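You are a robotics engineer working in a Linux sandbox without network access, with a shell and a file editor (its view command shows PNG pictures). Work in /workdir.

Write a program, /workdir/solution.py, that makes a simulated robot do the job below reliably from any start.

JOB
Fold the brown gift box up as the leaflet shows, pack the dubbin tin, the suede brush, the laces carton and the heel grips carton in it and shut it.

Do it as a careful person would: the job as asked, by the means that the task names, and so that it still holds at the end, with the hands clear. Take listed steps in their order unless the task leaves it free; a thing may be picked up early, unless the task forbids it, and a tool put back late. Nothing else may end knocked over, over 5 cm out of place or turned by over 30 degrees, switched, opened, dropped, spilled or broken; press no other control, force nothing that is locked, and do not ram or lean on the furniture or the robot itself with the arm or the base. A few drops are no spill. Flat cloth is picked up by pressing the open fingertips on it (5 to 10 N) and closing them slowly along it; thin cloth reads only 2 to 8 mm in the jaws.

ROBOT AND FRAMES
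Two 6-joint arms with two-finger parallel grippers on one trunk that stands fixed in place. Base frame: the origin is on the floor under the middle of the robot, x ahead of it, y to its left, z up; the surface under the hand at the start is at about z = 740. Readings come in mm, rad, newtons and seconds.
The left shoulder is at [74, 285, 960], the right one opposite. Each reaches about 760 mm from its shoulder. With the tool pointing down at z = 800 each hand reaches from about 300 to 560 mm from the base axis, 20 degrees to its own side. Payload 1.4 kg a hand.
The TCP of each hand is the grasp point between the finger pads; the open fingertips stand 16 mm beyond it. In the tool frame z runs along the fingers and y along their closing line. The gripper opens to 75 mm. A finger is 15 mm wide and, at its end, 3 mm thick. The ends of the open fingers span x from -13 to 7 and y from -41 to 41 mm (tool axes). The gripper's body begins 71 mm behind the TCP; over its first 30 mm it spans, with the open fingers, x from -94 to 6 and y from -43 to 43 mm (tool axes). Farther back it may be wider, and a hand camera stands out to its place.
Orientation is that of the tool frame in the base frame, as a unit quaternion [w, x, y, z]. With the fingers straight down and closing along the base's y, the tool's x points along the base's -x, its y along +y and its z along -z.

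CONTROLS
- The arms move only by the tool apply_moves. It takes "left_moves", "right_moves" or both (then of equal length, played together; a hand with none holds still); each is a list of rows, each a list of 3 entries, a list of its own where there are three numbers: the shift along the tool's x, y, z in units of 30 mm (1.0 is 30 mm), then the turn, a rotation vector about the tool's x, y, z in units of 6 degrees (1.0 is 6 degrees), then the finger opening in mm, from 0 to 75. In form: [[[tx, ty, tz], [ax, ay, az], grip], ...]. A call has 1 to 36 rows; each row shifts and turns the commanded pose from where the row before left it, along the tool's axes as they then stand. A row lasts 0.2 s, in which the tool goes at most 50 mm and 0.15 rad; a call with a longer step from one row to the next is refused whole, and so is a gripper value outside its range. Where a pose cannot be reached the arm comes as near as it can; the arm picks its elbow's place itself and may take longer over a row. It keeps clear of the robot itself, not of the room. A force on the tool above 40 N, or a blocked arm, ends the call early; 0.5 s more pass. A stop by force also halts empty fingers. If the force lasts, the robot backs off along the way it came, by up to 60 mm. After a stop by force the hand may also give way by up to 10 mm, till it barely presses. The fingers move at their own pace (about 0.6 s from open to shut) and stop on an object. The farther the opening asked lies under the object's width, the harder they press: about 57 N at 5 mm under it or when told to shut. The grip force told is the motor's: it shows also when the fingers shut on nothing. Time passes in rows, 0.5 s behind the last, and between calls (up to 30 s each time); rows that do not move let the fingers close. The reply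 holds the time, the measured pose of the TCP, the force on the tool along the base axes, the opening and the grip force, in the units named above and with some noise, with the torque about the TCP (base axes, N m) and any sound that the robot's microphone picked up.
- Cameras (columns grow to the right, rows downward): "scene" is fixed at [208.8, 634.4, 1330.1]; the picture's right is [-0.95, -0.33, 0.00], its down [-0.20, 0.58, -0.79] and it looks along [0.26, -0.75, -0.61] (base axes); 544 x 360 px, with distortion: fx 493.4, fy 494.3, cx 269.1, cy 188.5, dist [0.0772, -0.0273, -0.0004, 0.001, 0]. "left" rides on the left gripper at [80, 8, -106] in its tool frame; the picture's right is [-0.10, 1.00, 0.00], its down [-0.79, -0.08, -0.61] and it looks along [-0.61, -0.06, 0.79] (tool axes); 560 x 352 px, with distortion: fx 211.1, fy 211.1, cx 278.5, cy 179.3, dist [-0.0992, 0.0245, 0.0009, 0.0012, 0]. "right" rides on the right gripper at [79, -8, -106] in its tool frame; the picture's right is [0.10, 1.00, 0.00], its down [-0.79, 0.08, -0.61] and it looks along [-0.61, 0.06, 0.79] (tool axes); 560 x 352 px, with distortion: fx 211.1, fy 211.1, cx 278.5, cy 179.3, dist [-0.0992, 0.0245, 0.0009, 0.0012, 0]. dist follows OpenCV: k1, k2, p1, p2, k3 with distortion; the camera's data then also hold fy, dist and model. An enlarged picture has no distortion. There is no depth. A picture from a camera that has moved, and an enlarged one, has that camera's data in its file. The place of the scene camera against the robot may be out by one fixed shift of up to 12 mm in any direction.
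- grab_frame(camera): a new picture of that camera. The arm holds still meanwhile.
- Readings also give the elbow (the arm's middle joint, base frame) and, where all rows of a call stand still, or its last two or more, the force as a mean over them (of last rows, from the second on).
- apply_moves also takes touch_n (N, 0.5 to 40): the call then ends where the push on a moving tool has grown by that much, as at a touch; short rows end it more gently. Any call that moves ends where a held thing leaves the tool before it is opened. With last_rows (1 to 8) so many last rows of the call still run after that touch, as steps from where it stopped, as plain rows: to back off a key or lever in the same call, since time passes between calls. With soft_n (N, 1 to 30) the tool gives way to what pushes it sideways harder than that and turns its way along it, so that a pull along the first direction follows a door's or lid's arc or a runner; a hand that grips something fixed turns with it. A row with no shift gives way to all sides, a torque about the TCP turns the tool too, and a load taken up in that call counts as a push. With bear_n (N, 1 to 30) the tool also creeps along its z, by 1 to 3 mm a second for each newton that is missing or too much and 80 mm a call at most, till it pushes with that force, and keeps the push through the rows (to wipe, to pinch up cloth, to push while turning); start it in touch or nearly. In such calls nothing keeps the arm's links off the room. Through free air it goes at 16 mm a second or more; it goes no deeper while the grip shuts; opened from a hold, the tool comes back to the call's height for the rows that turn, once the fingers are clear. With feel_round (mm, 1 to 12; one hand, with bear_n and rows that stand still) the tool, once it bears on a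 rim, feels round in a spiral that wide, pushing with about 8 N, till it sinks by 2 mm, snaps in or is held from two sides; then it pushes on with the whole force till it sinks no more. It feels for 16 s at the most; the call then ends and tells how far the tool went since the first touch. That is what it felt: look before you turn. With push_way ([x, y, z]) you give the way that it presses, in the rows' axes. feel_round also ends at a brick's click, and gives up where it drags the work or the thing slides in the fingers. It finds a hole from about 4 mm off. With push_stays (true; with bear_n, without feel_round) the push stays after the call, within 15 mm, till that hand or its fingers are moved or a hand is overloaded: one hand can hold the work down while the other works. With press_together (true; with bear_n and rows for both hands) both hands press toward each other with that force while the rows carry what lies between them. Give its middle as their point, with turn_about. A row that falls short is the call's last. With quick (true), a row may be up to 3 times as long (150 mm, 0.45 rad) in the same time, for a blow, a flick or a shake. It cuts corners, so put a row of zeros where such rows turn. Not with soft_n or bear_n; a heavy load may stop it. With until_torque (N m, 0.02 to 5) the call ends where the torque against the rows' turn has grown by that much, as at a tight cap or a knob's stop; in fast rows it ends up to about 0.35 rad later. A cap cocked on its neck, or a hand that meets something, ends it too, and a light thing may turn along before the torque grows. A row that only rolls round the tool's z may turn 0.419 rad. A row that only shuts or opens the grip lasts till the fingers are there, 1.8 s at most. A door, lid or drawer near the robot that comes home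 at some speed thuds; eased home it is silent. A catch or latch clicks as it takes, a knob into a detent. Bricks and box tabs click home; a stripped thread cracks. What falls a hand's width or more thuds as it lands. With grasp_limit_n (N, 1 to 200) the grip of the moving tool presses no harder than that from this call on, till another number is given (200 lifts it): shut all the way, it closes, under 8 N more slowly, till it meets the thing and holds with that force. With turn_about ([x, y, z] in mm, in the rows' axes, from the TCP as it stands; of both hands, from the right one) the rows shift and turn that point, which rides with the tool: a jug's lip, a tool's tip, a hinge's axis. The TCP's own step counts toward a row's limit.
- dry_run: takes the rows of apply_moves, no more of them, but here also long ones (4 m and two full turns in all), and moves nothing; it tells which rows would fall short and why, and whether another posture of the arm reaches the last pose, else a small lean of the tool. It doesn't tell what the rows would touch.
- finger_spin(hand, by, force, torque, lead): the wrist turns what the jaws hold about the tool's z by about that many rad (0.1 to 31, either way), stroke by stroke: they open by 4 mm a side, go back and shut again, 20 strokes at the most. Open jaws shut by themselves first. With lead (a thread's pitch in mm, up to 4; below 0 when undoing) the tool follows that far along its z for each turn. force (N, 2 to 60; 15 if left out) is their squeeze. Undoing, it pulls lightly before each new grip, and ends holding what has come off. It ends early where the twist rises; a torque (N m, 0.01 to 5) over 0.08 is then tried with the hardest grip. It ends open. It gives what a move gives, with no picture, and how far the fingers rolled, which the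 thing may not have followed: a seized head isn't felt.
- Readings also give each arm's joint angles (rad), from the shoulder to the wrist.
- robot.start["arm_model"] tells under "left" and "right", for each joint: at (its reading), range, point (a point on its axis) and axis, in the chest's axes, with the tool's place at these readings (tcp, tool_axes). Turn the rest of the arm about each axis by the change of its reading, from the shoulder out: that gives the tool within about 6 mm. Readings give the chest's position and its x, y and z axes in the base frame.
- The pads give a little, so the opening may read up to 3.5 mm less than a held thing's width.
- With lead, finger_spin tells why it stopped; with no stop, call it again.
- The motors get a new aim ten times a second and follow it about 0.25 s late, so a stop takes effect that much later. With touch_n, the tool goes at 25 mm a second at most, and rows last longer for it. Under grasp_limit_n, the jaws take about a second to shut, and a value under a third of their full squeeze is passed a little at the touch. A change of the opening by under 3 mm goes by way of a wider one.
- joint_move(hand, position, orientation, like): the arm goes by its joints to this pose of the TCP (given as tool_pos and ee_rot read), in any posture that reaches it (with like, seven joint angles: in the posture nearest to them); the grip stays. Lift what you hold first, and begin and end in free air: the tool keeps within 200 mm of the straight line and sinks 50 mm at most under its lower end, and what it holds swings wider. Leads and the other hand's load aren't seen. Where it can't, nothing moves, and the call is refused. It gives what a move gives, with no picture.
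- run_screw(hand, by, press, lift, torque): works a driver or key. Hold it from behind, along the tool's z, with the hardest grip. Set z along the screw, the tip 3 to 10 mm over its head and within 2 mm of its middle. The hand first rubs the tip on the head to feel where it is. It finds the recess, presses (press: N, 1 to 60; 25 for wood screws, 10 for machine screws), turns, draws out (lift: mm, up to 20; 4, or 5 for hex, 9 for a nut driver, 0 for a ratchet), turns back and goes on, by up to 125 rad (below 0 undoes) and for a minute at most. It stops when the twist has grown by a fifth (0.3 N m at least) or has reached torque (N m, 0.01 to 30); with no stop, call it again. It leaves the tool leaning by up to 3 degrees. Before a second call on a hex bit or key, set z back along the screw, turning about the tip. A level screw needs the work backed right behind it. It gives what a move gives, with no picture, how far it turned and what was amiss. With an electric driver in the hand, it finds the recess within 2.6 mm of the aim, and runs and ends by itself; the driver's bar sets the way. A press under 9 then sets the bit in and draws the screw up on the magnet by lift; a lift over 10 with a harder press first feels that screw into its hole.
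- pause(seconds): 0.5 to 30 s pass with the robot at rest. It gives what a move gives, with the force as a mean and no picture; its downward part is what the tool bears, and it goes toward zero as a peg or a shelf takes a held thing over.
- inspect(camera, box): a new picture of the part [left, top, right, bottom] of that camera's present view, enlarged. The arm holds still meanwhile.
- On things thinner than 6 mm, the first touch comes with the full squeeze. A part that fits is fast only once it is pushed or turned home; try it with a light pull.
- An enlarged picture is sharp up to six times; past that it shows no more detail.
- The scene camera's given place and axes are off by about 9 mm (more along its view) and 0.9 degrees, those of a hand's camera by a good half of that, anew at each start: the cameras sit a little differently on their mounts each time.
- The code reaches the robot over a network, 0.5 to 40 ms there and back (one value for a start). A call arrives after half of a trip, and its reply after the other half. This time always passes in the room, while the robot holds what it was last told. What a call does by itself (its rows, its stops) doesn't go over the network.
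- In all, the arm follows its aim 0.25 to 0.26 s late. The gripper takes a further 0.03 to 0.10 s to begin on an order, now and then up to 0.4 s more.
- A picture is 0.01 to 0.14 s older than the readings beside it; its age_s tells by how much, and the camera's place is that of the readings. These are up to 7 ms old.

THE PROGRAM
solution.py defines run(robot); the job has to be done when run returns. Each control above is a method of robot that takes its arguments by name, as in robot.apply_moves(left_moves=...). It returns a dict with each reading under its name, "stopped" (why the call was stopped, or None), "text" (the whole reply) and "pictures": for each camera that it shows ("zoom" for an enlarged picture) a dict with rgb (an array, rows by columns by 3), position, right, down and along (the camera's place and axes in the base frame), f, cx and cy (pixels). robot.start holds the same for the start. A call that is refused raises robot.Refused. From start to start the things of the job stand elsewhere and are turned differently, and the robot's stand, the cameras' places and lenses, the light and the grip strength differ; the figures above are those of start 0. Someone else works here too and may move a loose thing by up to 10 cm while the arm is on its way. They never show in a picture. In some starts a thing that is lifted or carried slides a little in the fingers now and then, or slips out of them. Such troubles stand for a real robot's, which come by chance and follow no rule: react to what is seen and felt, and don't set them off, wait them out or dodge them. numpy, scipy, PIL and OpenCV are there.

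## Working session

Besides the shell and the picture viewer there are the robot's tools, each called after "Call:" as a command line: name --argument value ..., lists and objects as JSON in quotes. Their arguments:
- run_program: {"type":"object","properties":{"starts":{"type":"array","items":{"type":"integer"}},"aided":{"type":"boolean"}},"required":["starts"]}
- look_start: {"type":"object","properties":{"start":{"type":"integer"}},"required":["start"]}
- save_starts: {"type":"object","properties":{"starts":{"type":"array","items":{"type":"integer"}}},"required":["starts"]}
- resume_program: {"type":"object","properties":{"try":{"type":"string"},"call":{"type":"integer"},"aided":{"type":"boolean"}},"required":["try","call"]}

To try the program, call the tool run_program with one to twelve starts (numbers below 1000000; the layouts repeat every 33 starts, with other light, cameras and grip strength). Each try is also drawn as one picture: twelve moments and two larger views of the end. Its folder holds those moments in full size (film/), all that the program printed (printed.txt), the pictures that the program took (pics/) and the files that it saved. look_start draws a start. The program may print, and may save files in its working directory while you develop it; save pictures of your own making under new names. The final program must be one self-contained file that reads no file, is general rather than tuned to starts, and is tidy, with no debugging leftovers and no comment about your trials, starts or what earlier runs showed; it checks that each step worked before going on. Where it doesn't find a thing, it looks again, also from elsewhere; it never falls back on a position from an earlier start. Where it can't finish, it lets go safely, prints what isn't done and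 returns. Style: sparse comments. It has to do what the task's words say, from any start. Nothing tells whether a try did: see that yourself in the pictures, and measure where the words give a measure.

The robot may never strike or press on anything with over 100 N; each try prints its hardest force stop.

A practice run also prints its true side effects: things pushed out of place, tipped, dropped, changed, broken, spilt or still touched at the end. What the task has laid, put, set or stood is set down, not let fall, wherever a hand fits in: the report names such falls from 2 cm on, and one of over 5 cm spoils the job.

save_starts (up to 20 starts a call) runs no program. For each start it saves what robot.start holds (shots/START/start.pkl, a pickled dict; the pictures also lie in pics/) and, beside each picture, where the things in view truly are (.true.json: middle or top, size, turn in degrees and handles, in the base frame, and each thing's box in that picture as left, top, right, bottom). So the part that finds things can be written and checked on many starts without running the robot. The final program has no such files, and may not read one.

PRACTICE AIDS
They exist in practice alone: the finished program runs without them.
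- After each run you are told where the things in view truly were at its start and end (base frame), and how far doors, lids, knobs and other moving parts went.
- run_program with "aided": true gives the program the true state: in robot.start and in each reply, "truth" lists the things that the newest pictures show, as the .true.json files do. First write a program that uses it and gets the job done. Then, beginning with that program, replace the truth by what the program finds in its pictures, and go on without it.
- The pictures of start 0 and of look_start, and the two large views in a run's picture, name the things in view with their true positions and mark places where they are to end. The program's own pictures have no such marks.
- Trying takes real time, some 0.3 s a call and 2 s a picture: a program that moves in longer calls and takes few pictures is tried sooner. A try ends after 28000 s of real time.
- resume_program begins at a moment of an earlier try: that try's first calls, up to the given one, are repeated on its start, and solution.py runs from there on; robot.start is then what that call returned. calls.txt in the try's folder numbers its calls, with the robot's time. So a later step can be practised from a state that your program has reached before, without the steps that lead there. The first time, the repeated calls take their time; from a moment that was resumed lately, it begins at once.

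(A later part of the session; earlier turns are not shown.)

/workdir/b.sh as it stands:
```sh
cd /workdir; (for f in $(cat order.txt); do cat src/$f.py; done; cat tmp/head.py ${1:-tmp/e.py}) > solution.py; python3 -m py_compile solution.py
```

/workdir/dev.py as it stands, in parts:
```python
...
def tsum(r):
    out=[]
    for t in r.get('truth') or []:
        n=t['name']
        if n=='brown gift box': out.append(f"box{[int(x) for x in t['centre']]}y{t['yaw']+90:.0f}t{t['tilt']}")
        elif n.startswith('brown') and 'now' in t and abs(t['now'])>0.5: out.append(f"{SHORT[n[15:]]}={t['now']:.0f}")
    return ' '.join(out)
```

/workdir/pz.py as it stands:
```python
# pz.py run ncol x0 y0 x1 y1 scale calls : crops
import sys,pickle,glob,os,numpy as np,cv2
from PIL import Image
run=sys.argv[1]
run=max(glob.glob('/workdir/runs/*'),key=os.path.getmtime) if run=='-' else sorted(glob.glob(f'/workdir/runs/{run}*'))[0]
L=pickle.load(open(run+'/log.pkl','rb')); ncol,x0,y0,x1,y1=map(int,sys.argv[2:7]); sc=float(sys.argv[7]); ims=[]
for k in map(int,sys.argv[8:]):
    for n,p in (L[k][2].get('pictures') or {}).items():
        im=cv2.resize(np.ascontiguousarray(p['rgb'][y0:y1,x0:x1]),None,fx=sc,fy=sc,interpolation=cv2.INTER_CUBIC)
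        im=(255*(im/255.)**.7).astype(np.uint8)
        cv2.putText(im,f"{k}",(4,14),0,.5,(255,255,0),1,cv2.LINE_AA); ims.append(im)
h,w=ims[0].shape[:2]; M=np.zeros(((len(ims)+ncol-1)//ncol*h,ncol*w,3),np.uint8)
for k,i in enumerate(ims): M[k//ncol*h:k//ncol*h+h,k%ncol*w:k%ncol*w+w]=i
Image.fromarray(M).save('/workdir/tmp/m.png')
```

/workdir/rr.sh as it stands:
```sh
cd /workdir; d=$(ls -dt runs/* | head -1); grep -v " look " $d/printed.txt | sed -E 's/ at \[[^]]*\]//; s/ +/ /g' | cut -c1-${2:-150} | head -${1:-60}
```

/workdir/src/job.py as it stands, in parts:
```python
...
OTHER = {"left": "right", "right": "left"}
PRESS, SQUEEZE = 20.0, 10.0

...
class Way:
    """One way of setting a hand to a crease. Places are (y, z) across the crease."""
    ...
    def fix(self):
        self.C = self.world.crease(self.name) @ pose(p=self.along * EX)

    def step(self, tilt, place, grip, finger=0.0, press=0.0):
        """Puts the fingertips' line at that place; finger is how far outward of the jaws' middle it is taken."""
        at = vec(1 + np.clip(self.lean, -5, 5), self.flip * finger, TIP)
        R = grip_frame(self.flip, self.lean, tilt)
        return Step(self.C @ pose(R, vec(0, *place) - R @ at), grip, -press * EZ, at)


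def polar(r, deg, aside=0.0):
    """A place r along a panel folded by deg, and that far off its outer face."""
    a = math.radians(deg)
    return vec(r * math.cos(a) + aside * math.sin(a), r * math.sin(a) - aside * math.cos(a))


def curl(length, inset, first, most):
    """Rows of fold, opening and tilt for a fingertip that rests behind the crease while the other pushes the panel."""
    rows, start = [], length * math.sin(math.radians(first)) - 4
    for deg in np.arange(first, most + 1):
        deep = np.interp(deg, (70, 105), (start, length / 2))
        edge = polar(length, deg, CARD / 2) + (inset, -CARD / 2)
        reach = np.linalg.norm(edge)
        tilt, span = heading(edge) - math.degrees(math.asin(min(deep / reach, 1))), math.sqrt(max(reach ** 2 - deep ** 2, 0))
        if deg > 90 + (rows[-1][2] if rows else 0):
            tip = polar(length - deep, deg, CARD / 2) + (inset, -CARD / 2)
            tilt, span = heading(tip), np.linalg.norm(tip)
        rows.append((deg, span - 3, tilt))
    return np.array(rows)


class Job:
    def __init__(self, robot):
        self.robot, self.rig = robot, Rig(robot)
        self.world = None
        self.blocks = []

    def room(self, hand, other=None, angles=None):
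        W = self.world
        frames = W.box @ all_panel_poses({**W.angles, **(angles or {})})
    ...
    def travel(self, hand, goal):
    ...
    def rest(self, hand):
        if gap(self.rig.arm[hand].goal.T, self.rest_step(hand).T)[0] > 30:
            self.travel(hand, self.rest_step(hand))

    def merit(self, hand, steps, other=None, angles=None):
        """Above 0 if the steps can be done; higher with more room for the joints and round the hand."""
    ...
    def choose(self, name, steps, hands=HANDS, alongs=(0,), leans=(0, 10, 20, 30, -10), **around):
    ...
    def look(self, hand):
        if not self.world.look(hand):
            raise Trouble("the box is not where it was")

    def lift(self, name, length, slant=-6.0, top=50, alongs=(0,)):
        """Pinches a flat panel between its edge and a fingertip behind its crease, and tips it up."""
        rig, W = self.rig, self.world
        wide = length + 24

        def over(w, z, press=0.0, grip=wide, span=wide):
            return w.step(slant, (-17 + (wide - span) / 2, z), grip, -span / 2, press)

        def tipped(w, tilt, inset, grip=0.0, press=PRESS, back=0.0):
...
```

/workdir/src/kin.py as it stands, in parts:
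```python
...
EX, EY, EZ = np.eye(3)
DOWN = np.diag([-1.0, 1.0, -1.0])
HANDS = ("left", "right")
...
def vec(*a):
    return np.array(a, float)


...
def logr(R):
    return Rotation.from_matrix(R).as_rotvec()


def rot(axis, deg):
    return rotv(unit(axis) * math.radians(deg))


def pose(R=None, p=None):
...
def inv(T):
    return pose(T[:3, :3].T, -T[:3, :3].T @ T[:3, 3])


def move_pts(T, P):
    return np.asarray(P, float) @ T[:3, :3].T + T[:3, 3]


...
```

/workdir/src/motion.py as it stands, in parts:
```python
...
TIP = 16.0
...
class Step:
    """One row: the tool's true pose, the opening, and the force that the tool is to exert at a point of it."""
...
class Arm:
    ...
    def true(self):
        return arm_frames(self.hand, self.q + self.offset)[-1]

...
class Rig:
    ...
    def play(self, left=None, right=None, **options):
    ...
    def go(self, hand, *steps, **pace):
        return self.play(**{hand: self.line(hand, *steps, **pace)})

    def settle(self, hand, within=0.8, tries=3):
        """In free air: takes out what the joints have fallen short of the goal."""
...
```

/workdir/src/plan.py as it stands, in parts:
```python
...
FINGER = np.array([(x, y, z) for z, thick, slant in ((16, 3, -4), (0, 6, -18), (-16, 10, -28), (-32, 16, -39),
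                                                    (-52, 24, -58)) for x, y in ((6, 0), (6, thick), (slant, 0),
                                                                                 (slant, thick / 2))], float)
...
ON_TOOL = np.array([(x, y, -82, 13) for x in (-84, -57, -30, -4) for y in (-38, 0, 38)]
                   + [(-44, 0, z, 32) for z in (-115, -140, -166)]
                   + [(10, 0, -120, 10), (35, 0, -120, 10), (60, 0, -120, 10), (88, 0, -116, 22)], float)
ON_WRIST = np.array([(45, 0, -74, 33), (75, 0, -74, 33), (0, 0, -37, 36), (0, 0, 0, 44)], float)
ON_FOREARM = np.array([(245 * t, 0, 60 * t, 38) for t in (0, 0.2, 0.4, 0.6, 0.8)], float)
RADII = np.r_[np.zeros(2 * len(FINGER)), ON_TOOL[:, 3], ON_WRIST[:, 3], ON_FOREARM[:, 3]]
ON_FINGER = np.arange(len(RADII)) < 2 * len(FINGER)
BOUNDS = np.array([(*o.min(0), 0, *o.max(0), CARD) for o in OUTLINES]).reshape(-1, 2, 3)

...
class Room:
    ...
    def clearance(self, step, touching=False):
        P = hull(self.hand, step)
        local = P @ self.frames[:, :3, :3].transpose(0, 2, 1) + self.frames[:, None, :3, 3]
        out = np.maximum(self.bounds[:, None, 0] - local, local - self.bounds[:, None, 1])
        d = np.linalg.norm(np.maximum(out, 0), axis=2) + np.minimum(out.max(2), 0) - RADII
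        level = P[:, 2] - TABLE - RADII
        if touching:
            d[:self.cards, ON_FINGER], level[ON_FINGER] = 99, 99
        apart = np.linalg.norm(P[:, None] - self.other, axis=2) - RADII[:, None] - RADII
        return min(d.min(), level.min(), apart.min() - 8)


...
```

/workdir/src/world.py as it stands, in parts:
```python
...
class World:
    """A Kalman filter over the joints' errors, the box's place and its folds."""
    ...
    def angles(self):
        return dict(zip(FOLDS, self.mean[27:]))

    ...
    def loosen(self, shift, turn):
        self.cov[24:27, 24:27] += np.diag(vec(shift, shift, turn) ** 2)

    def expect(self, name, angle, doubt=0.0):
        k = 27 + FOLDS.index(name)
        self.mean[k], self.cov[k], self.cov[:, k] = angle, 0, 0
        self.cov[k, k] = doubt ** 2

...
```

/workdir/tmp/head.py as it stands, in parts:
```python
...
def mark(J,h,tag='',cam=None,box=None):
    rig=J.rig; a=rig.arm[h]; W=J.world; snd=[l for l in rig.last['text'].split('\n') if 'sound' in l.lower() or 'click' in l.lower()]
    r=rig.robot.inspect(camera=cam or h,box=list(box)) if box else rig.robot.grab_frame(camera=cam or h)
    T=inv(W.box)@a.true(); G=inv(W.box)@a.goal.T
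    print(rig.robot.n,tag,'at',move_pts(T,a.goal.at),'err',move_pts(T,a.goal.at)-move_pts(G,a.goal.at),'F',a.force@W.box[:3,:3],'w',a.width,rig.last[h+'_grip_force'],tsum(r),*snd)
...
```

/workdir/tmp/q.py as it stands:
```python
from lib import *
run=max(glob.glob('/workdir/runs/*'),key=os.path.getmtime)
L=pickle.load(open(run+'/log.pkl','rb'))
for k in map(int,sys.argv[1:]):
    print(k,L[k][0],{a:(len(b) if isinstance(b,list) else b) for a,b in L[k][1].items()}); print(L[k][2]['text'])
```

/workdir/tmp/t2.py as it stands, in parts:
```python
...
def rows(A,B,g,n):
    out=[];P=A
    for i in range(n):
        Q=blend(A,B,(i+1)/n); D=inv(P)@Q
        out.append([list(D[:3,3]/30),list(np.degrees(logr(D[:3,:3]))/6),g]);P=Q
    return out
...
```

```bash
sh /workdir/rr.sh 36
```

```text
resumed start 7
way ('side', -1) right -1 20 0 merit 10
17 touch err [-3.6 -0.9 1.3] F [-1.9 -0.6 7.2] w 64.9 0.1 box[369, -44, 741]y-1t0
19 down err [-4.6 -3.1 -0.3] F [-0.8 2. 18.2] w 64.7 0.1 box[369, -44, 741]y-1t0
21 shut err [-4.6 -5.3 -1.4] F [-0.7 0.9 14.4] w 49.6 7.3 box[369, -49, 741]y-1t0
23 pressed err [-7.9 -7.3 -3.2] F [-2.9 0.2 23.5] w 48.3 7.1 box[369, -49, 741]y-1t0
inset 7.199999999999996
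25 lifted err [-6.7 -1.9 -1.7] F [-2.1 -2.8 21.8] w 47.7 8.5 box[369, -49, 741]y-1t0 Rs=15
27 lifted err [-6.5 0. -1.5] F [-2.3 -2.9 21.4] w 46.8 9.1 box[369, -49, 741]y-1t0 Rs=27
29 lifted err [-6.6 1.1 -1.3] F [-2.2 -2.5 21.6] w 45.8 7.2 box[369, -49, 741]y-1t0 Rs=38
31 lifted err [-7.1 -2. -2.3] F [-1.3 -1.5 19.4] w 40.5 4.6 box[369, -49, 741]y-1t0 Rs=46
33 lifted err [-7.4 -3.4 -3.4] F [-3. -7.3 22.1] w 39.1 8.3 box[369, -49, 741]y-1t0 Rs=54
way ('side', 1) right 1 10 0 merit 10
44 touch err [2.2 1.7 2.9] F [1.3 0.9 2.3] w 65.1 0.0 box[370, -47, 742]y-1t0
46 down err [1.6 2.4 0.4] F [ 0. -2. 13.5] w 65.1 0.0 box[370, -47, 741]y-1t0
48 shut err [1.8 2.1 0.3] F [ 2.3 3.4 13.8] w 54.4 7.7 box[370, -44, 741]y-1t0
50 pressed err [ 1.2 1.8 -1.4] F [-1.8 -2.8 21.9] w 54.4 7.2 box[370, -44, 741]y-1t0
inset 13.299999999999997
52 lifted err [ 3. 2.2 -1.4] F [ 2.4 4.4 17.3] w 52.1 9.5 box[370, -44, 741]y-1t0 Ls=17
54 lifted err [ 2.8 0.8 -2.1] F [ 1.8 3.2 16.8] w 50.6 7.6 box[370, -44, 741]y-1t0 Ls=30
56 lifted err [ 1.1 3.5 -4.2] F [ 0.3 2.4 12.4] w 43.5 3.7 box[369, -46, 741]y-1t0 Ls=38
58 lifted err [ -1.2 -2.6 -10.1] F [ 2.2 4.8 12.1] w 29.4 0.1 box[369, -51, 741]y0t0 Ls=17
60 lifted err [ -4.7 -10.6 -22.6] F [ 1.6 3.7 15. ] w 0.4 0.1 box[368, -52, 741]y0t0 Ls=17
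way ('wing', -1) right -1 30 -11 merit -65.1
no way to reach the ('wing', -1)
way ('wing', 1) right 1 30 11 merit -83.4
no way to reach the ('wing', 1)
way rim right 1 10 0 merit 10
71 touch err [10.3 15.3 19.8] F [-0.1 1.2 2.7] w 70.1 0.1 box[366, -62, 741]y1t0 Ls=17 Rs=23
73 down err [-0.8 8.9 6.5] F [-0.3 0.4 2.4] w 70.1 0.1 box[366, -62, 741]y1t0 Ls=17 Rs=23
75 shut err [-2.5 6.9 5.6] F [1.1 1.7 1.1] w 49.1 0.1 box[366, -62, 741]y1t0 Ls=17 Rs=23
77 pressed err [-10.3 2.1 0.6] F [0.8 1.7 4.2] w 49.1 0.1 box[366, -62, 742]y1t0 Ls=17 Rs=23
inset 3.200000000000003
79 lifted err [-1.9 1.9 -1.5] F [-4.9 -3.6 4.1] w 28.1 0.0 box[362, -62, 742]y1t0 Ls=17 Rs=23
81 lifted err [ 7.9 3.9 -6.9] F [-5.5 -2.9 5.2] w 1.3 0.0 box[360, -61, 742]y1t0 Ls=17 Rs=23
83 lifted err [ 18.3 8.5 -10.9] F [-7.1 -4.4 6.3] w 0.0 39.7 box[367, -59, 742]y1t0 Ls=17 Rs=23
```

```bash
cd /workdir && ./py tmp/q.py 70 | grep -vE "^left|chest" | cut -c1-400; cat > tmp/e.py <<'EOF'
def fr(J):
    rig=J.rig; h='right'; a=rig.arm[h]; J.rest('left')
    for where,p0 in(('table',vec(385,-310,740)),('card',vec(385,-90,743))):
      for tilt,lean in((3,0),(15,0),(35,0),(35,20)):
        # finger on the +y side is down
        R=rot(EX,-tilt)@DOWN@rot(EY,-lean); at=vec(1+min(lean,5),20+1.5,TIP)
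        def S(z,F=(0,0,0),dy=0): return Step(tool(R,p0+(0,dy,z),at),40,F,at)
        J.travel(h,S(30)); rig.go(h,S(8),S(-1),S(-1,(0,0,-14)),speed=5)
        out=[]
        for d in(-1,1):
            y0=move_pts(a.true(),at)[1]
            for f in(5,9,13):
                rig.go(h,*[S(-1,(0,d*f,-14))]*3); out.append(f"{d*f}:dy{move_pts(a.true(),at)[1]-y0:.0f} F{a.force[1]:.1f}/{a.force[2]:.1f}")
                if abs(move_pts(a.true(),at)[1]-y0)>22: break
            if where=='card': out.append(tsum(J.robot.grab_frame(camera=h)))
            rig.go(h,S(-1,(0,0,-14)))
        print(where,tilt,lean,' '.join(out))
        rig.go(h,S(-1),S(30),speed=8)
STAGES=[('start',truth_start),('fr',fr)]
EOF
sh b.sh
```

```text
70 apply_moves {'right_moves': 4}
clock: 68.7
right_tool_pos: [245.9, -41.6, 777.8]
right_ee_rot: [-0.097, 0.729, -0.676, -0.054]
right_ft_force: [-0.1, 1.2, 2.7]
right_ft_torque: [-0.13, 0.01, -0.01]
right_gripper_width: 70.1
right_grip_force: 0.1
right_joint angles: [0.991, 0.412, 0.0, 2.196, 0.325, 1.497, -0.646]
right_elbow: [129.0, -195.1, 1202.1]
right joints allow a turn about the tool's z of: [2.793, 0.0]
```

Call:
resume_program --try "021_start4" --call 7 --aided true

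```text
start 4: the program crashed; ended at 10 s after 0 calls; force stops 0; side effects: none; picture: runs/027_start4/film.png
truly, at the start (base frame, mm): brown gift box middle [369.0, -44.0, 741.0], turned -91.0 degrees; dubbin tin middle [432.0, 230.0, 751.0], turned 20.0 degrees; brown gift box inside top [370.0, -44.0, 743.0], turned -91.0 degrees; suede brush middle [327.0, 188.0, 753.0], turned 8.0 degrees; laces carton middle [494.0, -262.0, 749.0], turned 38.0 degrees; heel grips carton middle [277.0, -295.0, 749.0], turned 24.0 degrees; brown gift box right front ear middle [275.0, -165.0, 741.0], turned to -0.0 degrees (shut 90.0, open 0.0); brown gift box right side middle [366.0, -168.0, 741.0], turned to 0.0 degrees (shut 90.0, open 0.0); brown gift box front wall middle [279.0, -43.0, 741.0], turned to -0.0 degrees (shut 90.0, open 0.0); brown gift box wall top middle [255.0, -42.0, 741.0], turned to -0.0 degrees (shut 90.0, open 0.0); brown gift box inner wall middle [230.0, -41.0, 741.0], turned to 0.0 degrees (shut 90.0, open 0.0); brown gift box left front ear middle [280.0, 80.0, 741.0], turned to -0.0 degrees (shut 90.0, open 0.0); brown gift box right back ear middle [455.0, -169.0, 741.0], turned to 0.0 degrees (shut 90.0, open 0.0); brown gift box left side middle [371.0, 79.0, 741.0], turned to 0.0 degrees (shut 90.0, open 0.0); brown gift box back wall middle [458.0, -46.0, 741.0], turned to -0.0 degrees (shut 90.0, open 0.0); brown gift box left back ear middle [460.0, 77.0, 741.0], turned to 0.0 degrees (shut 90.0, open 0.0)
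truly, at the end (base frame, mm): brown gift box middle [369.0, -44.0, 741.0], turned -91.0 degrees; dubbin tin middle [432.0, 230.0, 751.0], turned 20.0 degrees; brown gift box inside top [370.0, -44.0, 743.0], turned -91.0 degrees; suede brush middle [327.0, 188.0, 753.0], turned 8.0 degrees; laces carton middle [494.0, -262.0, 749.0], turned 38.0 degrees; heel grips carton middle [277.0, -295.0, 749.0], turned 24.0 degrees; brown gift box right side middle [366.0, -168.0, 741.0], turned to 0.0 degrees (shut 90.0, open 0.0); skate wheel middle [292.0, 377.0, 776.0], turned 0.0 degrees; brown gift box right front ear middle [275.0, -165.0, 741.0], turned to -0.0 degrees (shut 90.0, open 0.0); brown gift box front wall middle [279.0, -43.0, 741.0], turned to -0.0 degrees (shut 90.0, open 0.0); brown gift box right back ear middle [455.0, -169.0, 741.0], turned to 0.0 degrees (shut 90.0, open 0.0); brown gift box wall top middle [255.0, -42.0, 741.0], turned to -0.0 degrees (shut 90.0, open 0.0); brown gift box back wall middle [458.0, -46.0, 741.0], turned to -0.0 degrees (shut 90.0, open 0.0); brown gift box inner wall middle [230.0, -41.0, 741.0], turned to 0.0 degrees (shut 90.0, open 0.0); thumb nut middle [373.0, 362.0, 756.0], turned -90.0 degrees; skate wheel middle [292.0, 457.0, 776.0], turned 0.0 degrees
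truly, parts that move: brown gift box right front ear turns from 90 (shut) to 0 (open) degrees: -0 at the start, -0 to -0 on the way, -0 at the end; brown gift box right side turns from 90 (shut) to 0 (open) degrees: 0 at the start, 0 to 0 on the way, 0 at the end; brown gift box front wall turns from 90 (shut) to 0 (open) degrees: -0 at the start, -0 to -0 on the way, -0 at the end; brown gift box wall top turns from 90 (shut) to 0 (open) degrees: -0 at the start, -0 to -0 on the way, -0 at the end; brown gift box inner wall turns from 90 (shut) to 0 (open) degrees: 0 at the start, 0 to 0 on the way, 0 at the end; brown gift box left front ear turns from 90 (shut) to 0 (open) degrees: -0 at the start, -0 to -0 on the way, -0 at the end; brown gift box right back ear turns from 90 (shut) to 0 (open) degrees: 0 at the start, 0 to 0 on the way, 0 at the end; brown gift box left side turns from 90 (shut) to 0 (open) degrees: 0 at the start, 0 to 0 on the way, 0 at the end
resumed start 7
Traceback (most recent call last):
  File "solution.py", line 1017, in run
    f(J); ckpt(J,n)
    ~^^^
  File "solution.py", line 1037, in fr
    J.travel(h,S(30)); rig.go(h,S(8),S(-1),S(-1,(0,0,-14)),speed=5)
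               ~^^^^
  File "solution.py", line 1036, in S
    def S(z,F=(0,0,0),dy=0): return Step(tool(R,p0+(0,dy,z),at),40,F,at)
                                         ^^^^
NameError: name 'tool' is not defined. Did you mean: 'bool'?
```

```bash
cd /workdir && cat >> tmp/head.py <<'EOF'
def tool(R,p,at=(0,0,TIP)):
    return pose(R,np.array(p,float)-R@np.array(at,float))
def dry(J,h,poses):
    A=J.rig.arm[h].aim; rows=[]
    for T in poses:
        D=inv(A)@T; rows.append([(D[:3,3]/30).tolist(),(np.degrees(logr(D[:3,:3]))/6).tolist(),60]); A=T
    return J.robot.dry_run(**{h+'_moves':rows})
EOF
cat >> tmp/e.py <<'EOF'
def probe(J):
    J.rest('left')
    for yaw,y in((0,-50),(-90,-50),(90,-50),(90,-150),(-90,-150),(90,-300)):
        R=rot(EZ,yaw)@DOWN
        r=dry(J,'right',[pose(R,(x,y,760)) for x in range(340,120,-10)]); print(yaw,y,r['text'][:420].replace('\n',' | '))
STAGES=[('start',truth_start),('probe',probe),('fr',fr)]
EOF
sh b.sh
```

```text
(no output)
```

Call:
resume_program --try "021_start4" --call 7 --aided true

```text
start 4: the program ran to its end; ended at 140 s after 101 calls; force stops 0; side effects: none; picture: runs/028_start4/film.png
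truly, at the start (base frame, mm): brown gift box middle [369.0, -44.0, 741.0], turned -91.0 degrees; dubbin tin middle [432.0, 230.0, 751.0], turned 20.0 degrees; brown gift box inside top [370.0, -44.0, 743.0], turned -91.0 degrees; suede brush middle [327.0, 188.0, 753.0], turned 8.0 degrees; laces carton middle [494.0, -262.0, 749.0], turned 38.0 degrees; heel grips carton middle [277.0, -295.0, 749.0], turned 24.0 degrees; brown gift box right front ear middle [275.0, -165.0, 741.0], turned to -0.0 degrees (shut 90.0, open 0.0); brown gift box right side middle [366.0, -168.0, 741.0], turned to 0.0 degrees (shut 90.0, open 0.0); brown gift box front wall middle [279.0, -43.0, 741.0], turned to -0.0 degrees (shut 90.0, open 0.0); brown gift box wall top middle [255.0, -42.0, 741.0], turned to -0.0 degrees (shut 90.0, open 0.0); brown gift box inner wall middle [230.0, -41.0, 741.0], turned to 0.0 degrees (shut 90.0, open 0.0); brown gift box left front ear middle [280.0, 80.0, 741.0], turned to -0.0 degrees (shut 90.0, open 0.0); brown gift box right back ear middle [455.0, -169.0, 741.0], turned to 0.0 degrees (shut 90.0, open 0.0); brown gift box left side middle [371.0, 79.0, 741.0], turned to 0.0 degrees (shut 90.0, open 0.0); brown gift box back wall middle [458.0, -46.0, 741.0], turned to -0.0 degrees (shut 90.0, open 0.0); brown gift box left back ear middle [460.0, 77.0, 741.0], turned to 0.0 degrees (shut 90.0, open 0.0)
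truly, at the end (base frame, mm): brown gift box middle [350.0, -67.0, 741.0], turned -89.0 degrees; dubbin tin middle [432.0, 230.0, 751.0], turned 20.0 degrees; brown gift box inside top [351.0, -67.0, 743.0], turned -89.0 degrees; suede brush middle [327.0, 188.0, 753.0], turned 8.0 degrees; laces carton middle [494.0, -262.0, 749.0], turned 38.0 degrees; heel grips carton middle [277.0, -295.0, 749.0], turned 24.0 degrees; brown gift box back wall middle [439.0, -65.0, 742.0], turned to 0.1 degrees (shut 90.0, open 0.0); brown gift box right side middle [352.0, -190.0, 742.0], turned to 1.1 degrees (shut 90.0, open 0.0); brown gift box right back ear middle [441.0, -188.0, 742.0], turned to 1.3 degrees (shut 90.0, open 0.0); brown gift box front wall middle [260.0, -69.0, 742.0], turned to 0.5 degrees (shut 90.0, open 0.0); skate wheel middle [292.0, 377.0, 776.0], turned 0.0 degrees; brown gift box lid middle [523.0, -64.0, 742.0], turned to -0.1 degrees (shut 90.0, open 0.0); brown gift box wall top middle [236.0, -70.0, 742.0], turned to -0.1 degrees (shut 90.0, open 0.0); brown gift box right front ear middle [261.0, -192.0, 742.0], turned to 0.4 degrees (shut 90.0, open 0.0); brown gift box left side middle [347.0, 56.0, 742.0], turned to 0.7 degrees (shut 90.0, open 0.0); brown gift box right lid wing middle [528.0, -177.0, 742.0], turned to 0.5 degrees (shut 90.0, open 0.0)
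truly, parts that move: brown gift box right front ear turns from 90 (shut) to 0 (open) degrees: -0 at the start, -0 to 0.7 on the way, 0.4 at the end; brown gift box right side turns from 90 (shut) to 0 (open) degrees: 0 at the start, 0 to 1.1 on the way, 1.1 at the end; brown gift box front wall turns from 90 (shut) to 0 (open) degrees: -0 at the start, -0 to 0.8 on the way, 0.5 at the end; brown gift box wall top turns from 90 (shut) to 0 (open) degrees: -0 at the start, -0.1 to -0 on the way, -0.1 at the end; brown gift box inner wall turns from 90 (shut) to 0 (open) degrees: 0 at the start, 0 to 0 on the way, -0 at the end; brown gift box left front ear turns from 90 (shut) to 0 (open) degrees: -0 at the start, -0 to -0 on the way, -0 at the end; brown gift box right back ear turns from 90 (shut) to 0 (open) degrees: 0 at the start, 0 to 1.3 on the way, 1.3 at the end; brown gift box left side turns from 90 (shut) to 0 (open) degrees: 0 at the start, 0 to 0.7 on the way, 0.7 at the end
resumed start 7
0 -50 right hand would fall short: row 19, 20, 21, 22 (row 19: the arm would meet the robot's body; short by 11.0 mm and 0.0 rad; no clear posture reaches the last pose from here)
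-90 -50 right hand would fall short: row 1, 2, 3, 4, 5, 6, 7, 8, 9, 10, 11, 12, 13, 14, 15, 16, 17, 18, 19, 20, 21, 22 (row 1: joint 6 at its end (1 is at the shoulder); short by 10.0 mm and 0.122 rad; no clear posture reaches the last pose from here)
90 -50 right hand would fall short: row 13, 14, 15, 16, 17, 18, 19, 20, 21, 22 (row 13: the arm would meet the robot's body; short by 8.0 mm and 0.0 rad; no clear posture reaches the last pose from here)
90 -150 right hand would fall short: row 13, 14, 15, 16, 17, 18, 19, 20, 21, 22 (row 13: the arm would meet the robot's body; short by 8.0 mm and 0.0 rad; no clear posture reaches the last pose from here)
-90 -150 right hand would fall short: row 10, 11, 12, 13, 14, 15, 16, 17, 18, 19, 20, 21, 22 (row 10: joint 6 at its end (1 is at the shoulder); short by 7.0 mm and 0.0 rad; no clear posture reaches the last pose from here)
90 -300 right hand would fall short: row 13, 14, 15, 16, 17, 18, 19, 20, 21, 22 (row 13: the arm would meet the robot's body; short by 8.0 mm and 0.0 rad; no clear posture reaches the last pose from here)
CKPT probe call 14
table 3 0 -5:dy-2 F4.3/17.5 -9:dy-4 F7.2/17.5 -13:dy-5 F11.2/17.4 5:dy4 F-3.2/18.3 9:dy5 F-7.8/17.1 13:dy6 F-11.3/17.6
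table 15 0 -5:dy-3 F2.7/17.9 -9:dy-5 F6.7/17.7 -13:dy-6 F9.9/18.1 5:dy3 F-4.7/18.0 9:dy5 F-7.8/17.3 13:dy6 F-11.2/18.1
table 35 0 -5:dy-4 F4.2/17.6 -9:dy-5 F5.7/18.7 -13:dy-6 F10.1/18.4 5:dy3 F-4.9/17.5 9:dy5 F-6.2/17.7 13:dy5 F-9.2/17.4
table 35 20 -5:dy-3 F3.6/17.0 -9:dy-5 F7.9/16.5 -13:dy-7 F11.8/16.3 5:dy3 F-4.0/18.0 9:dy4 F-6.4/17.3 13:dy5 F-8.5/18.3
card 3 0 -5:dy-4 F3.9/16.8 -9:dy-6 F7.5/16.7 -13:dy-17 F8.2/17.6 box[368, -53, 741]y-1t0 5:dy3 F-7.9/16.9 9:dy20 F-8.8/16.5 13:dy30 F-9.8/16.1 box[369, -29, 741]y-1t0
card 15 0 -5:dy-3 F1.8/17.9 -9:dy-6 F7.2/17.4 -13:dy-43 F5.6/19.8 box[362, -67, 741]y0t0 Rbe=1 5:dy2 F-5.3/18.0 9:dy27 F-8.2/18.1 box[360, -49, 741]y0t0 Rs=1 Rbe=1 Rfe=1
card 35 0 -5:dy-3 F5.8/16.9 -9:dy-18 F5.3/16.3 -13:dy-50 F3.2/11.0 box[353, -94, 742]y1t0 Rs=1 Rbe=1 Rfe=1 5:dy2 F-5.6/14.2 9:dy23 F-6.9/15.9 box[351, -74, 741]y1t0 Rs=1 Rbe=1 fw=1
card 35 20 -5:dy-4 F5.1/17.7 -9:dy-23 F5.6/15.9 box[348, -91, 741]y1t0 Rs=1 Rbe=1 5:dy2 F-7.5/15.2 9:dy10 F-7.7/14.6 13:dy34 F-8.2/17.1 box[350, -66, 741]y1t0 Rs=1 Rbe=1 Ls=1
CKPT fr call 108
```

```bash
head -8 $(ls -dt /workdir/runs/* | head -1)/printed.txt
```

```text
resumed start 7
0 -50 right hand would fall short: row 19, 20, 21, 22 (row 19: the arm would meet the robot's body; short by 11.0 mm and 0.0 rad; no clear posture reaches the last pose from here)
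-90 -50 right hand would fall short: row 1, 2, 3, 4, 5, 6, 7, 8, 9, 10, 11, 12, 13, 14, 15, 16, 17, 18, 19, 20, 21, 22 (row 1: joint 6 at its end (1 is at the shoulder); short by 10.0 mm and 0.122 rad; no clear posture reaches the last pose from here)
90 -50 right hand would fall short: row 13, 14, 15, 16, 17, 18, 19, 20, 21, 22 (row 13: the arm would meet the robot's body; short by 8.0 mm and 0.0 rad; no clear posture reaches the last pose from here)
90 -150 right hand would fall short: row 13, 14, 15, 16, 17, 18, 19, 20, 21, 22 (row 13: the arm would meet the robot's body; short by 8.0 mm and 0.0 rad; no clear posture reaches the last pose from here)
-90 -150 right hand would fall short: row 10, 11, 12, 13, 14, 15, 16, 17, 18, 19, 20, 21, 22 (row 10: joint 6 at its end (1 is at the shoulder); short by 7.0 mm and 0.0 rad; no clear posture reaches the last pose from here)
90 -300 right hand would fall short: row 13, 14, 15, 16, 17, 18, 19, 20, 21, 22 (row 13: the arm would meet the robot's body; short by 8.0 mm and 0.0 rad; no clear posture reaches the last pose from here)
CKPT probe call 14
```

```bash
cd /workdir
python3 - <<'EOF'
s=open('/workdir/src/job.py').read()
a=s.index('def curl('); b=s.index('class Job:')
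s=s[:a]+s[b:]
a=s.index('    def lift(self')
s=s[:a]+'''    def lift_steps(self, w, length, slant=-3.0, top=48):
        wide = length + 24

        def over(z, press=0.0, grip=wide, closed=0.0):
            return w.step(slant, (-17 + closed / 2, z), grip, (closed - wide) / 2, press)

        def tipped(tilt, inset=13.0, grip=length - 7, press=PRESS, back=0.0):
            ahead, side = polar(inset, tilt)
            span = max(grip, ahead + math.sqrt(length ** 2 - side ** 2))
            return w.step(tilt, polar(back, tilt + 90) + (-inset, 0.5), grip, -span / 2, press)

        return over, tipped, [over(40), over(0), tipped(top / 2, 13, 50), tipped(top, 13, 50), tipped(top, 13, 55, 0, 30)]

    def lift(self, name, length, slant=-3.0, top=48, alongs=(0,)):
        """Pinches a flat panel between its edge and a fingertip behind its crease, and tips it up."""
        rig, W = self.rig, self.world
        way = self.choose(name, lambda w: self.lift_steps(w, length, slant, top)[2], alongs=alongs, leans=(0, 10, 20))
        hand, (over, tipped, _) = way.hand, self.lift_steps(way, length, slant, top)
        self.rest(OTHER[hand])
        self.travel(hand, over(60))
        for z in (25, 12):
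            self.look(hand)
            way.fix()
            rig.go(hand, over(z), speed=10)
        rig.settle(hand)
        rig.go(hand, over(0.5), over(0.5, 11), speed=3)
        rig.play(**{hand: [over(0.5, 11, length + 3, c) for c in (2, 5, 8, 8, 8)]
                    + [over(0.5, f, length + 3, 8) for f in (14, 17, PRESS)]}, grasp_limit_n=10)
        inset = float(np.clip(rig.arm[hand].width - length, 0, 20))
        rig.play(**{hand: [tipped(t, inset) for t in (-1, 2, 5, 9, *np.linspace(14, top, 7))]}, grasp_limit_n=7.5)
        self.mark(hand, f"lifted inset {inset:.1f}")
        held = rig.arm[hand].width > length - 5.5
        rig.play(**{hand: [tipped(top, inset, 58, 4)] * 2 + [tipped(top, inset, 58, 0, back) for back in (4, 12, 30)]})
        W.loosen(6, 3)
        W.expect(name, 24 * held, 8)
        return held

    def bend_steps(self, w, length, most):
        deep = length / 2

        def on(deg, r=deep, grip=0.0, press=0.0):
            return w.step(deg - 90, polar(r, deg), grip, 0, press)

        def pressed(tilt, deg, grip, press):
            return w.step(tilt, polar(deep, deg, 1.5), grip, grip / 2, press)

        return on, pressed, [on(58, 60, 45), on(58, deep, 45), on(100), on(min(most, 138))]

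    def bend(self, name, length, most, hold, alongs=(0,)):
        """Takes a raised panel between the jaws and bends it past upright, so that it stays near upright."""
        rig, W = self.rig, self.world
        way = self.choose(name, lambda w: self.bend_steps(w, length, most)[2], alongs=alongs)
        hand, (on, pressed, _) = way.hand, self.bend_steps(way, length, most)
        deep, last = length / 2, min(most, 138)
        self.rest(OTHER[hand])
        self.travel(hand, on(max(W.angles[name], 58), 65, 45))
        self.look(hand)
        way.fix()
        first = max(W.angles[name], 58)
        rig.go(hand, on(first, 55, 45), on(first, deep + 2, 45), speed=12)
        rig.play(**{hand: [on(first, deep + 2)] * 2 + [on(first)] * 3}, grasp_limit_n=40)
        print("pinch", rig.arm[hand].width)
        rig.play(**{hand: [on(deg, deep, 0, 2 + (deg - first) / 20) for deg in np.linspace(first, last, 18)]})
        self.mark(hand, "bent")
        if most > last:
            rig.play(**{hand: [pressed(t, last, g, 7) for t, g in ((46, 8), (40, 12), (32, 17), (23, 22), (12, 28), (0, 34))]})
            self.mark(hand, "open")
            rig.play(**{hand: [pressed(-3, deg, 34, 7 + (deg - last) / 5) for deg in np.linspace(last, most, 8)]})
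            self.mark(hand, "flat")
        if hold:
            self.robot.pause(seconds=hold)
        if most > last:
            rig.go(hand, pressed(-3, 130, 34, 0), pressed(-3, 100, 34, 0), way.step(0, (10, 30), 34, 17), way.step(0, (10, 65), 34, 17), speed=8)
        else:
            back = 0.6 * most - 8
            rig.play(**{hand: [on(deg) for deg in np.arange(most, back, -6)]})
            rig.go(hand, *[on(back, deep + 2, 45)] * 3, on(back, 65, 45))
        W.expect(name, 0.6 * most - 8, 8)
        W.loosen(6, 3)
        self.look(hand)
'''
s=s.replace("PRESS, SQUEEZE = 20.0, 10.0","PRESS = 20.0")
open('/workdir/src/job.py','w').write(s)
s=open('/workdir/src/plan.py').read()
s=s.replace("        return min(d.min(), level.min(), apart.min() - 8)","        trunk = np.where(P[:, 2] < 1000, P[:, 0] - RADII - np.where(ON_CAMERA, 135, 175), 99)\n        return min(d.min(), level.min(), trunk.min(), apart.min() - 8)")
s=s.replace("BOUNDS =","ON_CAMERA = np.r_[np.zeros(2 * len(FINGER)), ON_TOOL[:, 0] > 0, np.zeros(len(ON_WRIST) + len(ON_FOREARM))] > 0\nBOUNDS =")
open('/workdir/src/plan.py','w').write(s)
EOF
cat > tmp/b.py <<'EOF'
from lib import *
class R: pass
r=R(); r.start=pickle.load(open('shots/4/start.pkl','rb')); J=Job(r)
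def best(name,f,leans,alongs=(0,)):
    ways=[Way(J.world,name,h,fl,lean,a) for h in HANDS for fl in(1,-1) for lean in leans for a in alongs]
    ms=[J.merit(w.hand,f(w)) for w in ways]
    ok=[(abs(w.lean),w.hand[0]) for m,w in zip(ms,ways) if m>2]
    return '..' if not ok else min(ok)[1]+str(min(ok)[0]//10)
ops=[(('side',-1),41.1,(0,)),(('side',1),41.1,(0,)),('rim',45.9,(-50,0,50)),(('wing',-1),33.8,(-11,)),(('wing',1),33.8,(11,)),('flap',34,(-50,0,50))]
print('cols y=',list(range(100,-301,-50)))
for name,L,al in ops:
  print(name)
  for hd in(-30,0,30):
    for x in((380,430,480) if name in('rim',('side',1),('side',-1)) else (250,310,370)):
        o=''
        for y in range(100,-301,-50):
            J.world=World(J.rig,(x,y,hd),(2,2,1))
            o+=best(name,lambda w:J.lift_steps(w,L)[2],(0,10,20),al)+(best(name,lambda w:J.bend_steps(w,L,138)[2],(0,10,20,30),al) if name!='rim' else '')+' '
        print(f'{hd:4d}',x,o)
EOF
time ./py tmp/b.py
```

```text
cols y= [100, 50, 0, -50, -100, -150, -200, -250, -300]
('side', -1)
 -30 380 l0l0 l0.. l0.. .... .... r1r1 r0r0 r0r0 r0r0 
 -30 430 l0l1 l0l3 l1.. .... ..r3 r2r2 r1r1 r1r0 r0r0 
 -30 480 l0l1 l1l2 l2.. .... .... ..r3 r2r2 r2r1 r1r1 
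   0 380 l0l3 l1r3 l2r2 r1r1 r0r0 r0r0 r0r0 r0r0 r0r0 
   0 430 l1.. l2.. ..r3 r2r2 r1r1 r0r0 r0r0 r0r0 r0r0 
   0 480 l2.. .... ..r3 r2r2 r2r1 r1r1 r0r0 r0r0 r0r1 
  30 380 l0r2 l0r1 r0r0 r0r0 r0r0 r0r0 r0r1 r0r1 r0r2 
  30 430 l0r3 r2r2 r1r1 r0r1 r0r1 r0r1 r0r2 r0r2 r0r3 
  30 480 ..r3 r2r2 r2r2 r1r2 r1r2 r1r3 r0r3 r0r3 r1.. 
('side', 1)
 -30 380 l0l0 l0l0 l0l0 r0l1 r0l2 r0l3 r0.. r0r3 r0r2 
 -30 430 l0l1 l0l1 l1l1 l2l2 r0l3 r1.. r0.. r0.. r0r3 
 -30 480 l1l2 l1l2 l2l2 l2l2 ..l3 .... r2.. r1.. r1.. 
   0 380 l0l0 l1l1 l2l2 r1l3 r0r3 r0r2 r0r1 r0r0 r0r0 
   0 430 l1l1 l2l2 ..l3 r2.. r1.. r0r3 r0r2 r0r1 r0r0 
   0 480 l2l1 l2l2 ..l3 .... r2.. r1.. r0r3 r0r2 r0r1 
  30 380 .... .... r0.. r0.. r0r0 r0r0 r0r0 r0r0 r0r0 
  30 430 ..l3 .... r1.. r0r3 r0r1 r0r0 r0r0 r0r0 r0r0 
  30 480 .... .... r2.. r1r2 r0r1 r0r0 r0r0 r1r1 r1r1 
rim
 -30 380 .. r0 r0 r0 r0 r0 r0 r0 r0 
 -30 430 r2 r1 r1 r1 r0 r0 r0 r1 r2 
 -30 480 r2 r2 r2 r2 r2 r2 r2 .. .. 
   0 380 l2 l2 l2 r2 r2 r0 r0 r0 r0 
   0 430 .. .. .. .. .. .. .. .. .. 
   0 480 .. .. .. .. .. .. .. .. .. 
  30 380 l0 l0 l0 l0 .. .. r2 r0 r0 
  30 430 l0 l1 l1 l1 l2 .. .. .. r2 
  30 480 l2 l2 l2 l2 l2 .. .. .. .. 
('wing', -1)
 -30 250 l1.. .... .... r2r2 r1r1 r0r0 r0r0 r0r0 r0r0 
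 -30 310 l2.. .... .... ..r3 r2r2 r2r1 r1r1 r1r0 r0r0 
 -30 370 .... .... .... .... ..r3 ..r2 r2r2 r2r2 r2r1 
   0 250 l1.. l2.. ..r3 r2r2 r1r1 r0r0 r0r0 r0r0 r0r0 
   0 310 l2.. .... ..r3 ..r3 r2r2 r1r1 r1r0 r0r1 r0r1 
   0 370 .... .... .... .... ..r3 r2r2 r2r2 r1r2 r1r2 
  30 250 l0.. l0r3 l0r2 r2r2 r1r1 r0r1 r0r1 r0r1 r0r1 
  30 310 l1.. l2.. ..r3 r2r2 r1r2 r1r2 r0r2 r0r2 r0r3 
  30 370 .... .... .... ..r3 r2r3 r2r3 r2r3 r2.. r2.. 
('wing', 1)
 -30 250 l1l1 l2l2 r0l2 r0l3 r0.. r0.. r0r3 r0r2 r0r1 
 -30 310 l1l2 l2l2 ..l3 r2.. r1.. r1.. r0.. r0r3 r0r3 
 -30 370 l2l3 ..l3 .... .... .... .... r2.. r2.. r2.. 
   0 250 l1l1 l2l2 ..l3 r2.. r1.. r0r3 r0r2 r0r1 r0r0 
   0 310 l2l2 ..l3 ..l3 .... r2.. r1.. r1r3 r0r2 r0r1 
   0 370 ..l3 .... .... .... .... .... r2.. r2r3 r1r2 
  30 250 l1l1 l2l2 .... .... r1.. r0r3 r0r0 r0r0 r0r0 
  30 310 l2l2 ..l3 .... .... r2.. r1r2 r0r1 r0r0 r0r0 
  30 370 ..l3 .... .... .... .... r2r3 r2r2 r2r1 r2r1 
flap
 -30 250 l0r2 r0r2 r0r2 r0r2 r0r3 r0.. r0.. r0.. r0.. 
 -30 310 r1.. r0r3 r0.. r0.. r0.. r0.. r0.. r0.. r0.. 
 -30 370 .... r2.. r2.. r1.. r1.. r1.. r0.. r0.. .... 
   0 250 l0.. l0.. l1.. r0.. r0.. r0.. r0.. r0.. r0.. 
   0 310 l0.. .... .... .... r0.. r0.. r0.. r0.. r0.. 
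   0 370 .... .... .... .... .... .... .... .... .... 
  30 250 l0l3 l0l2 l0l2 l0l2 l0l2 l0l2 r0l3 r0l3 r0.. 
  30 310 l0.. l0.. l0.. l0l3 l1.. l2.. l2.. r0.. r0.. 
  30 370 l1.. l1.. l2.. l2.. .... .... .... .... .... 
real	0m12.609s
user	0m12.622s
sys	0m0.072s
```

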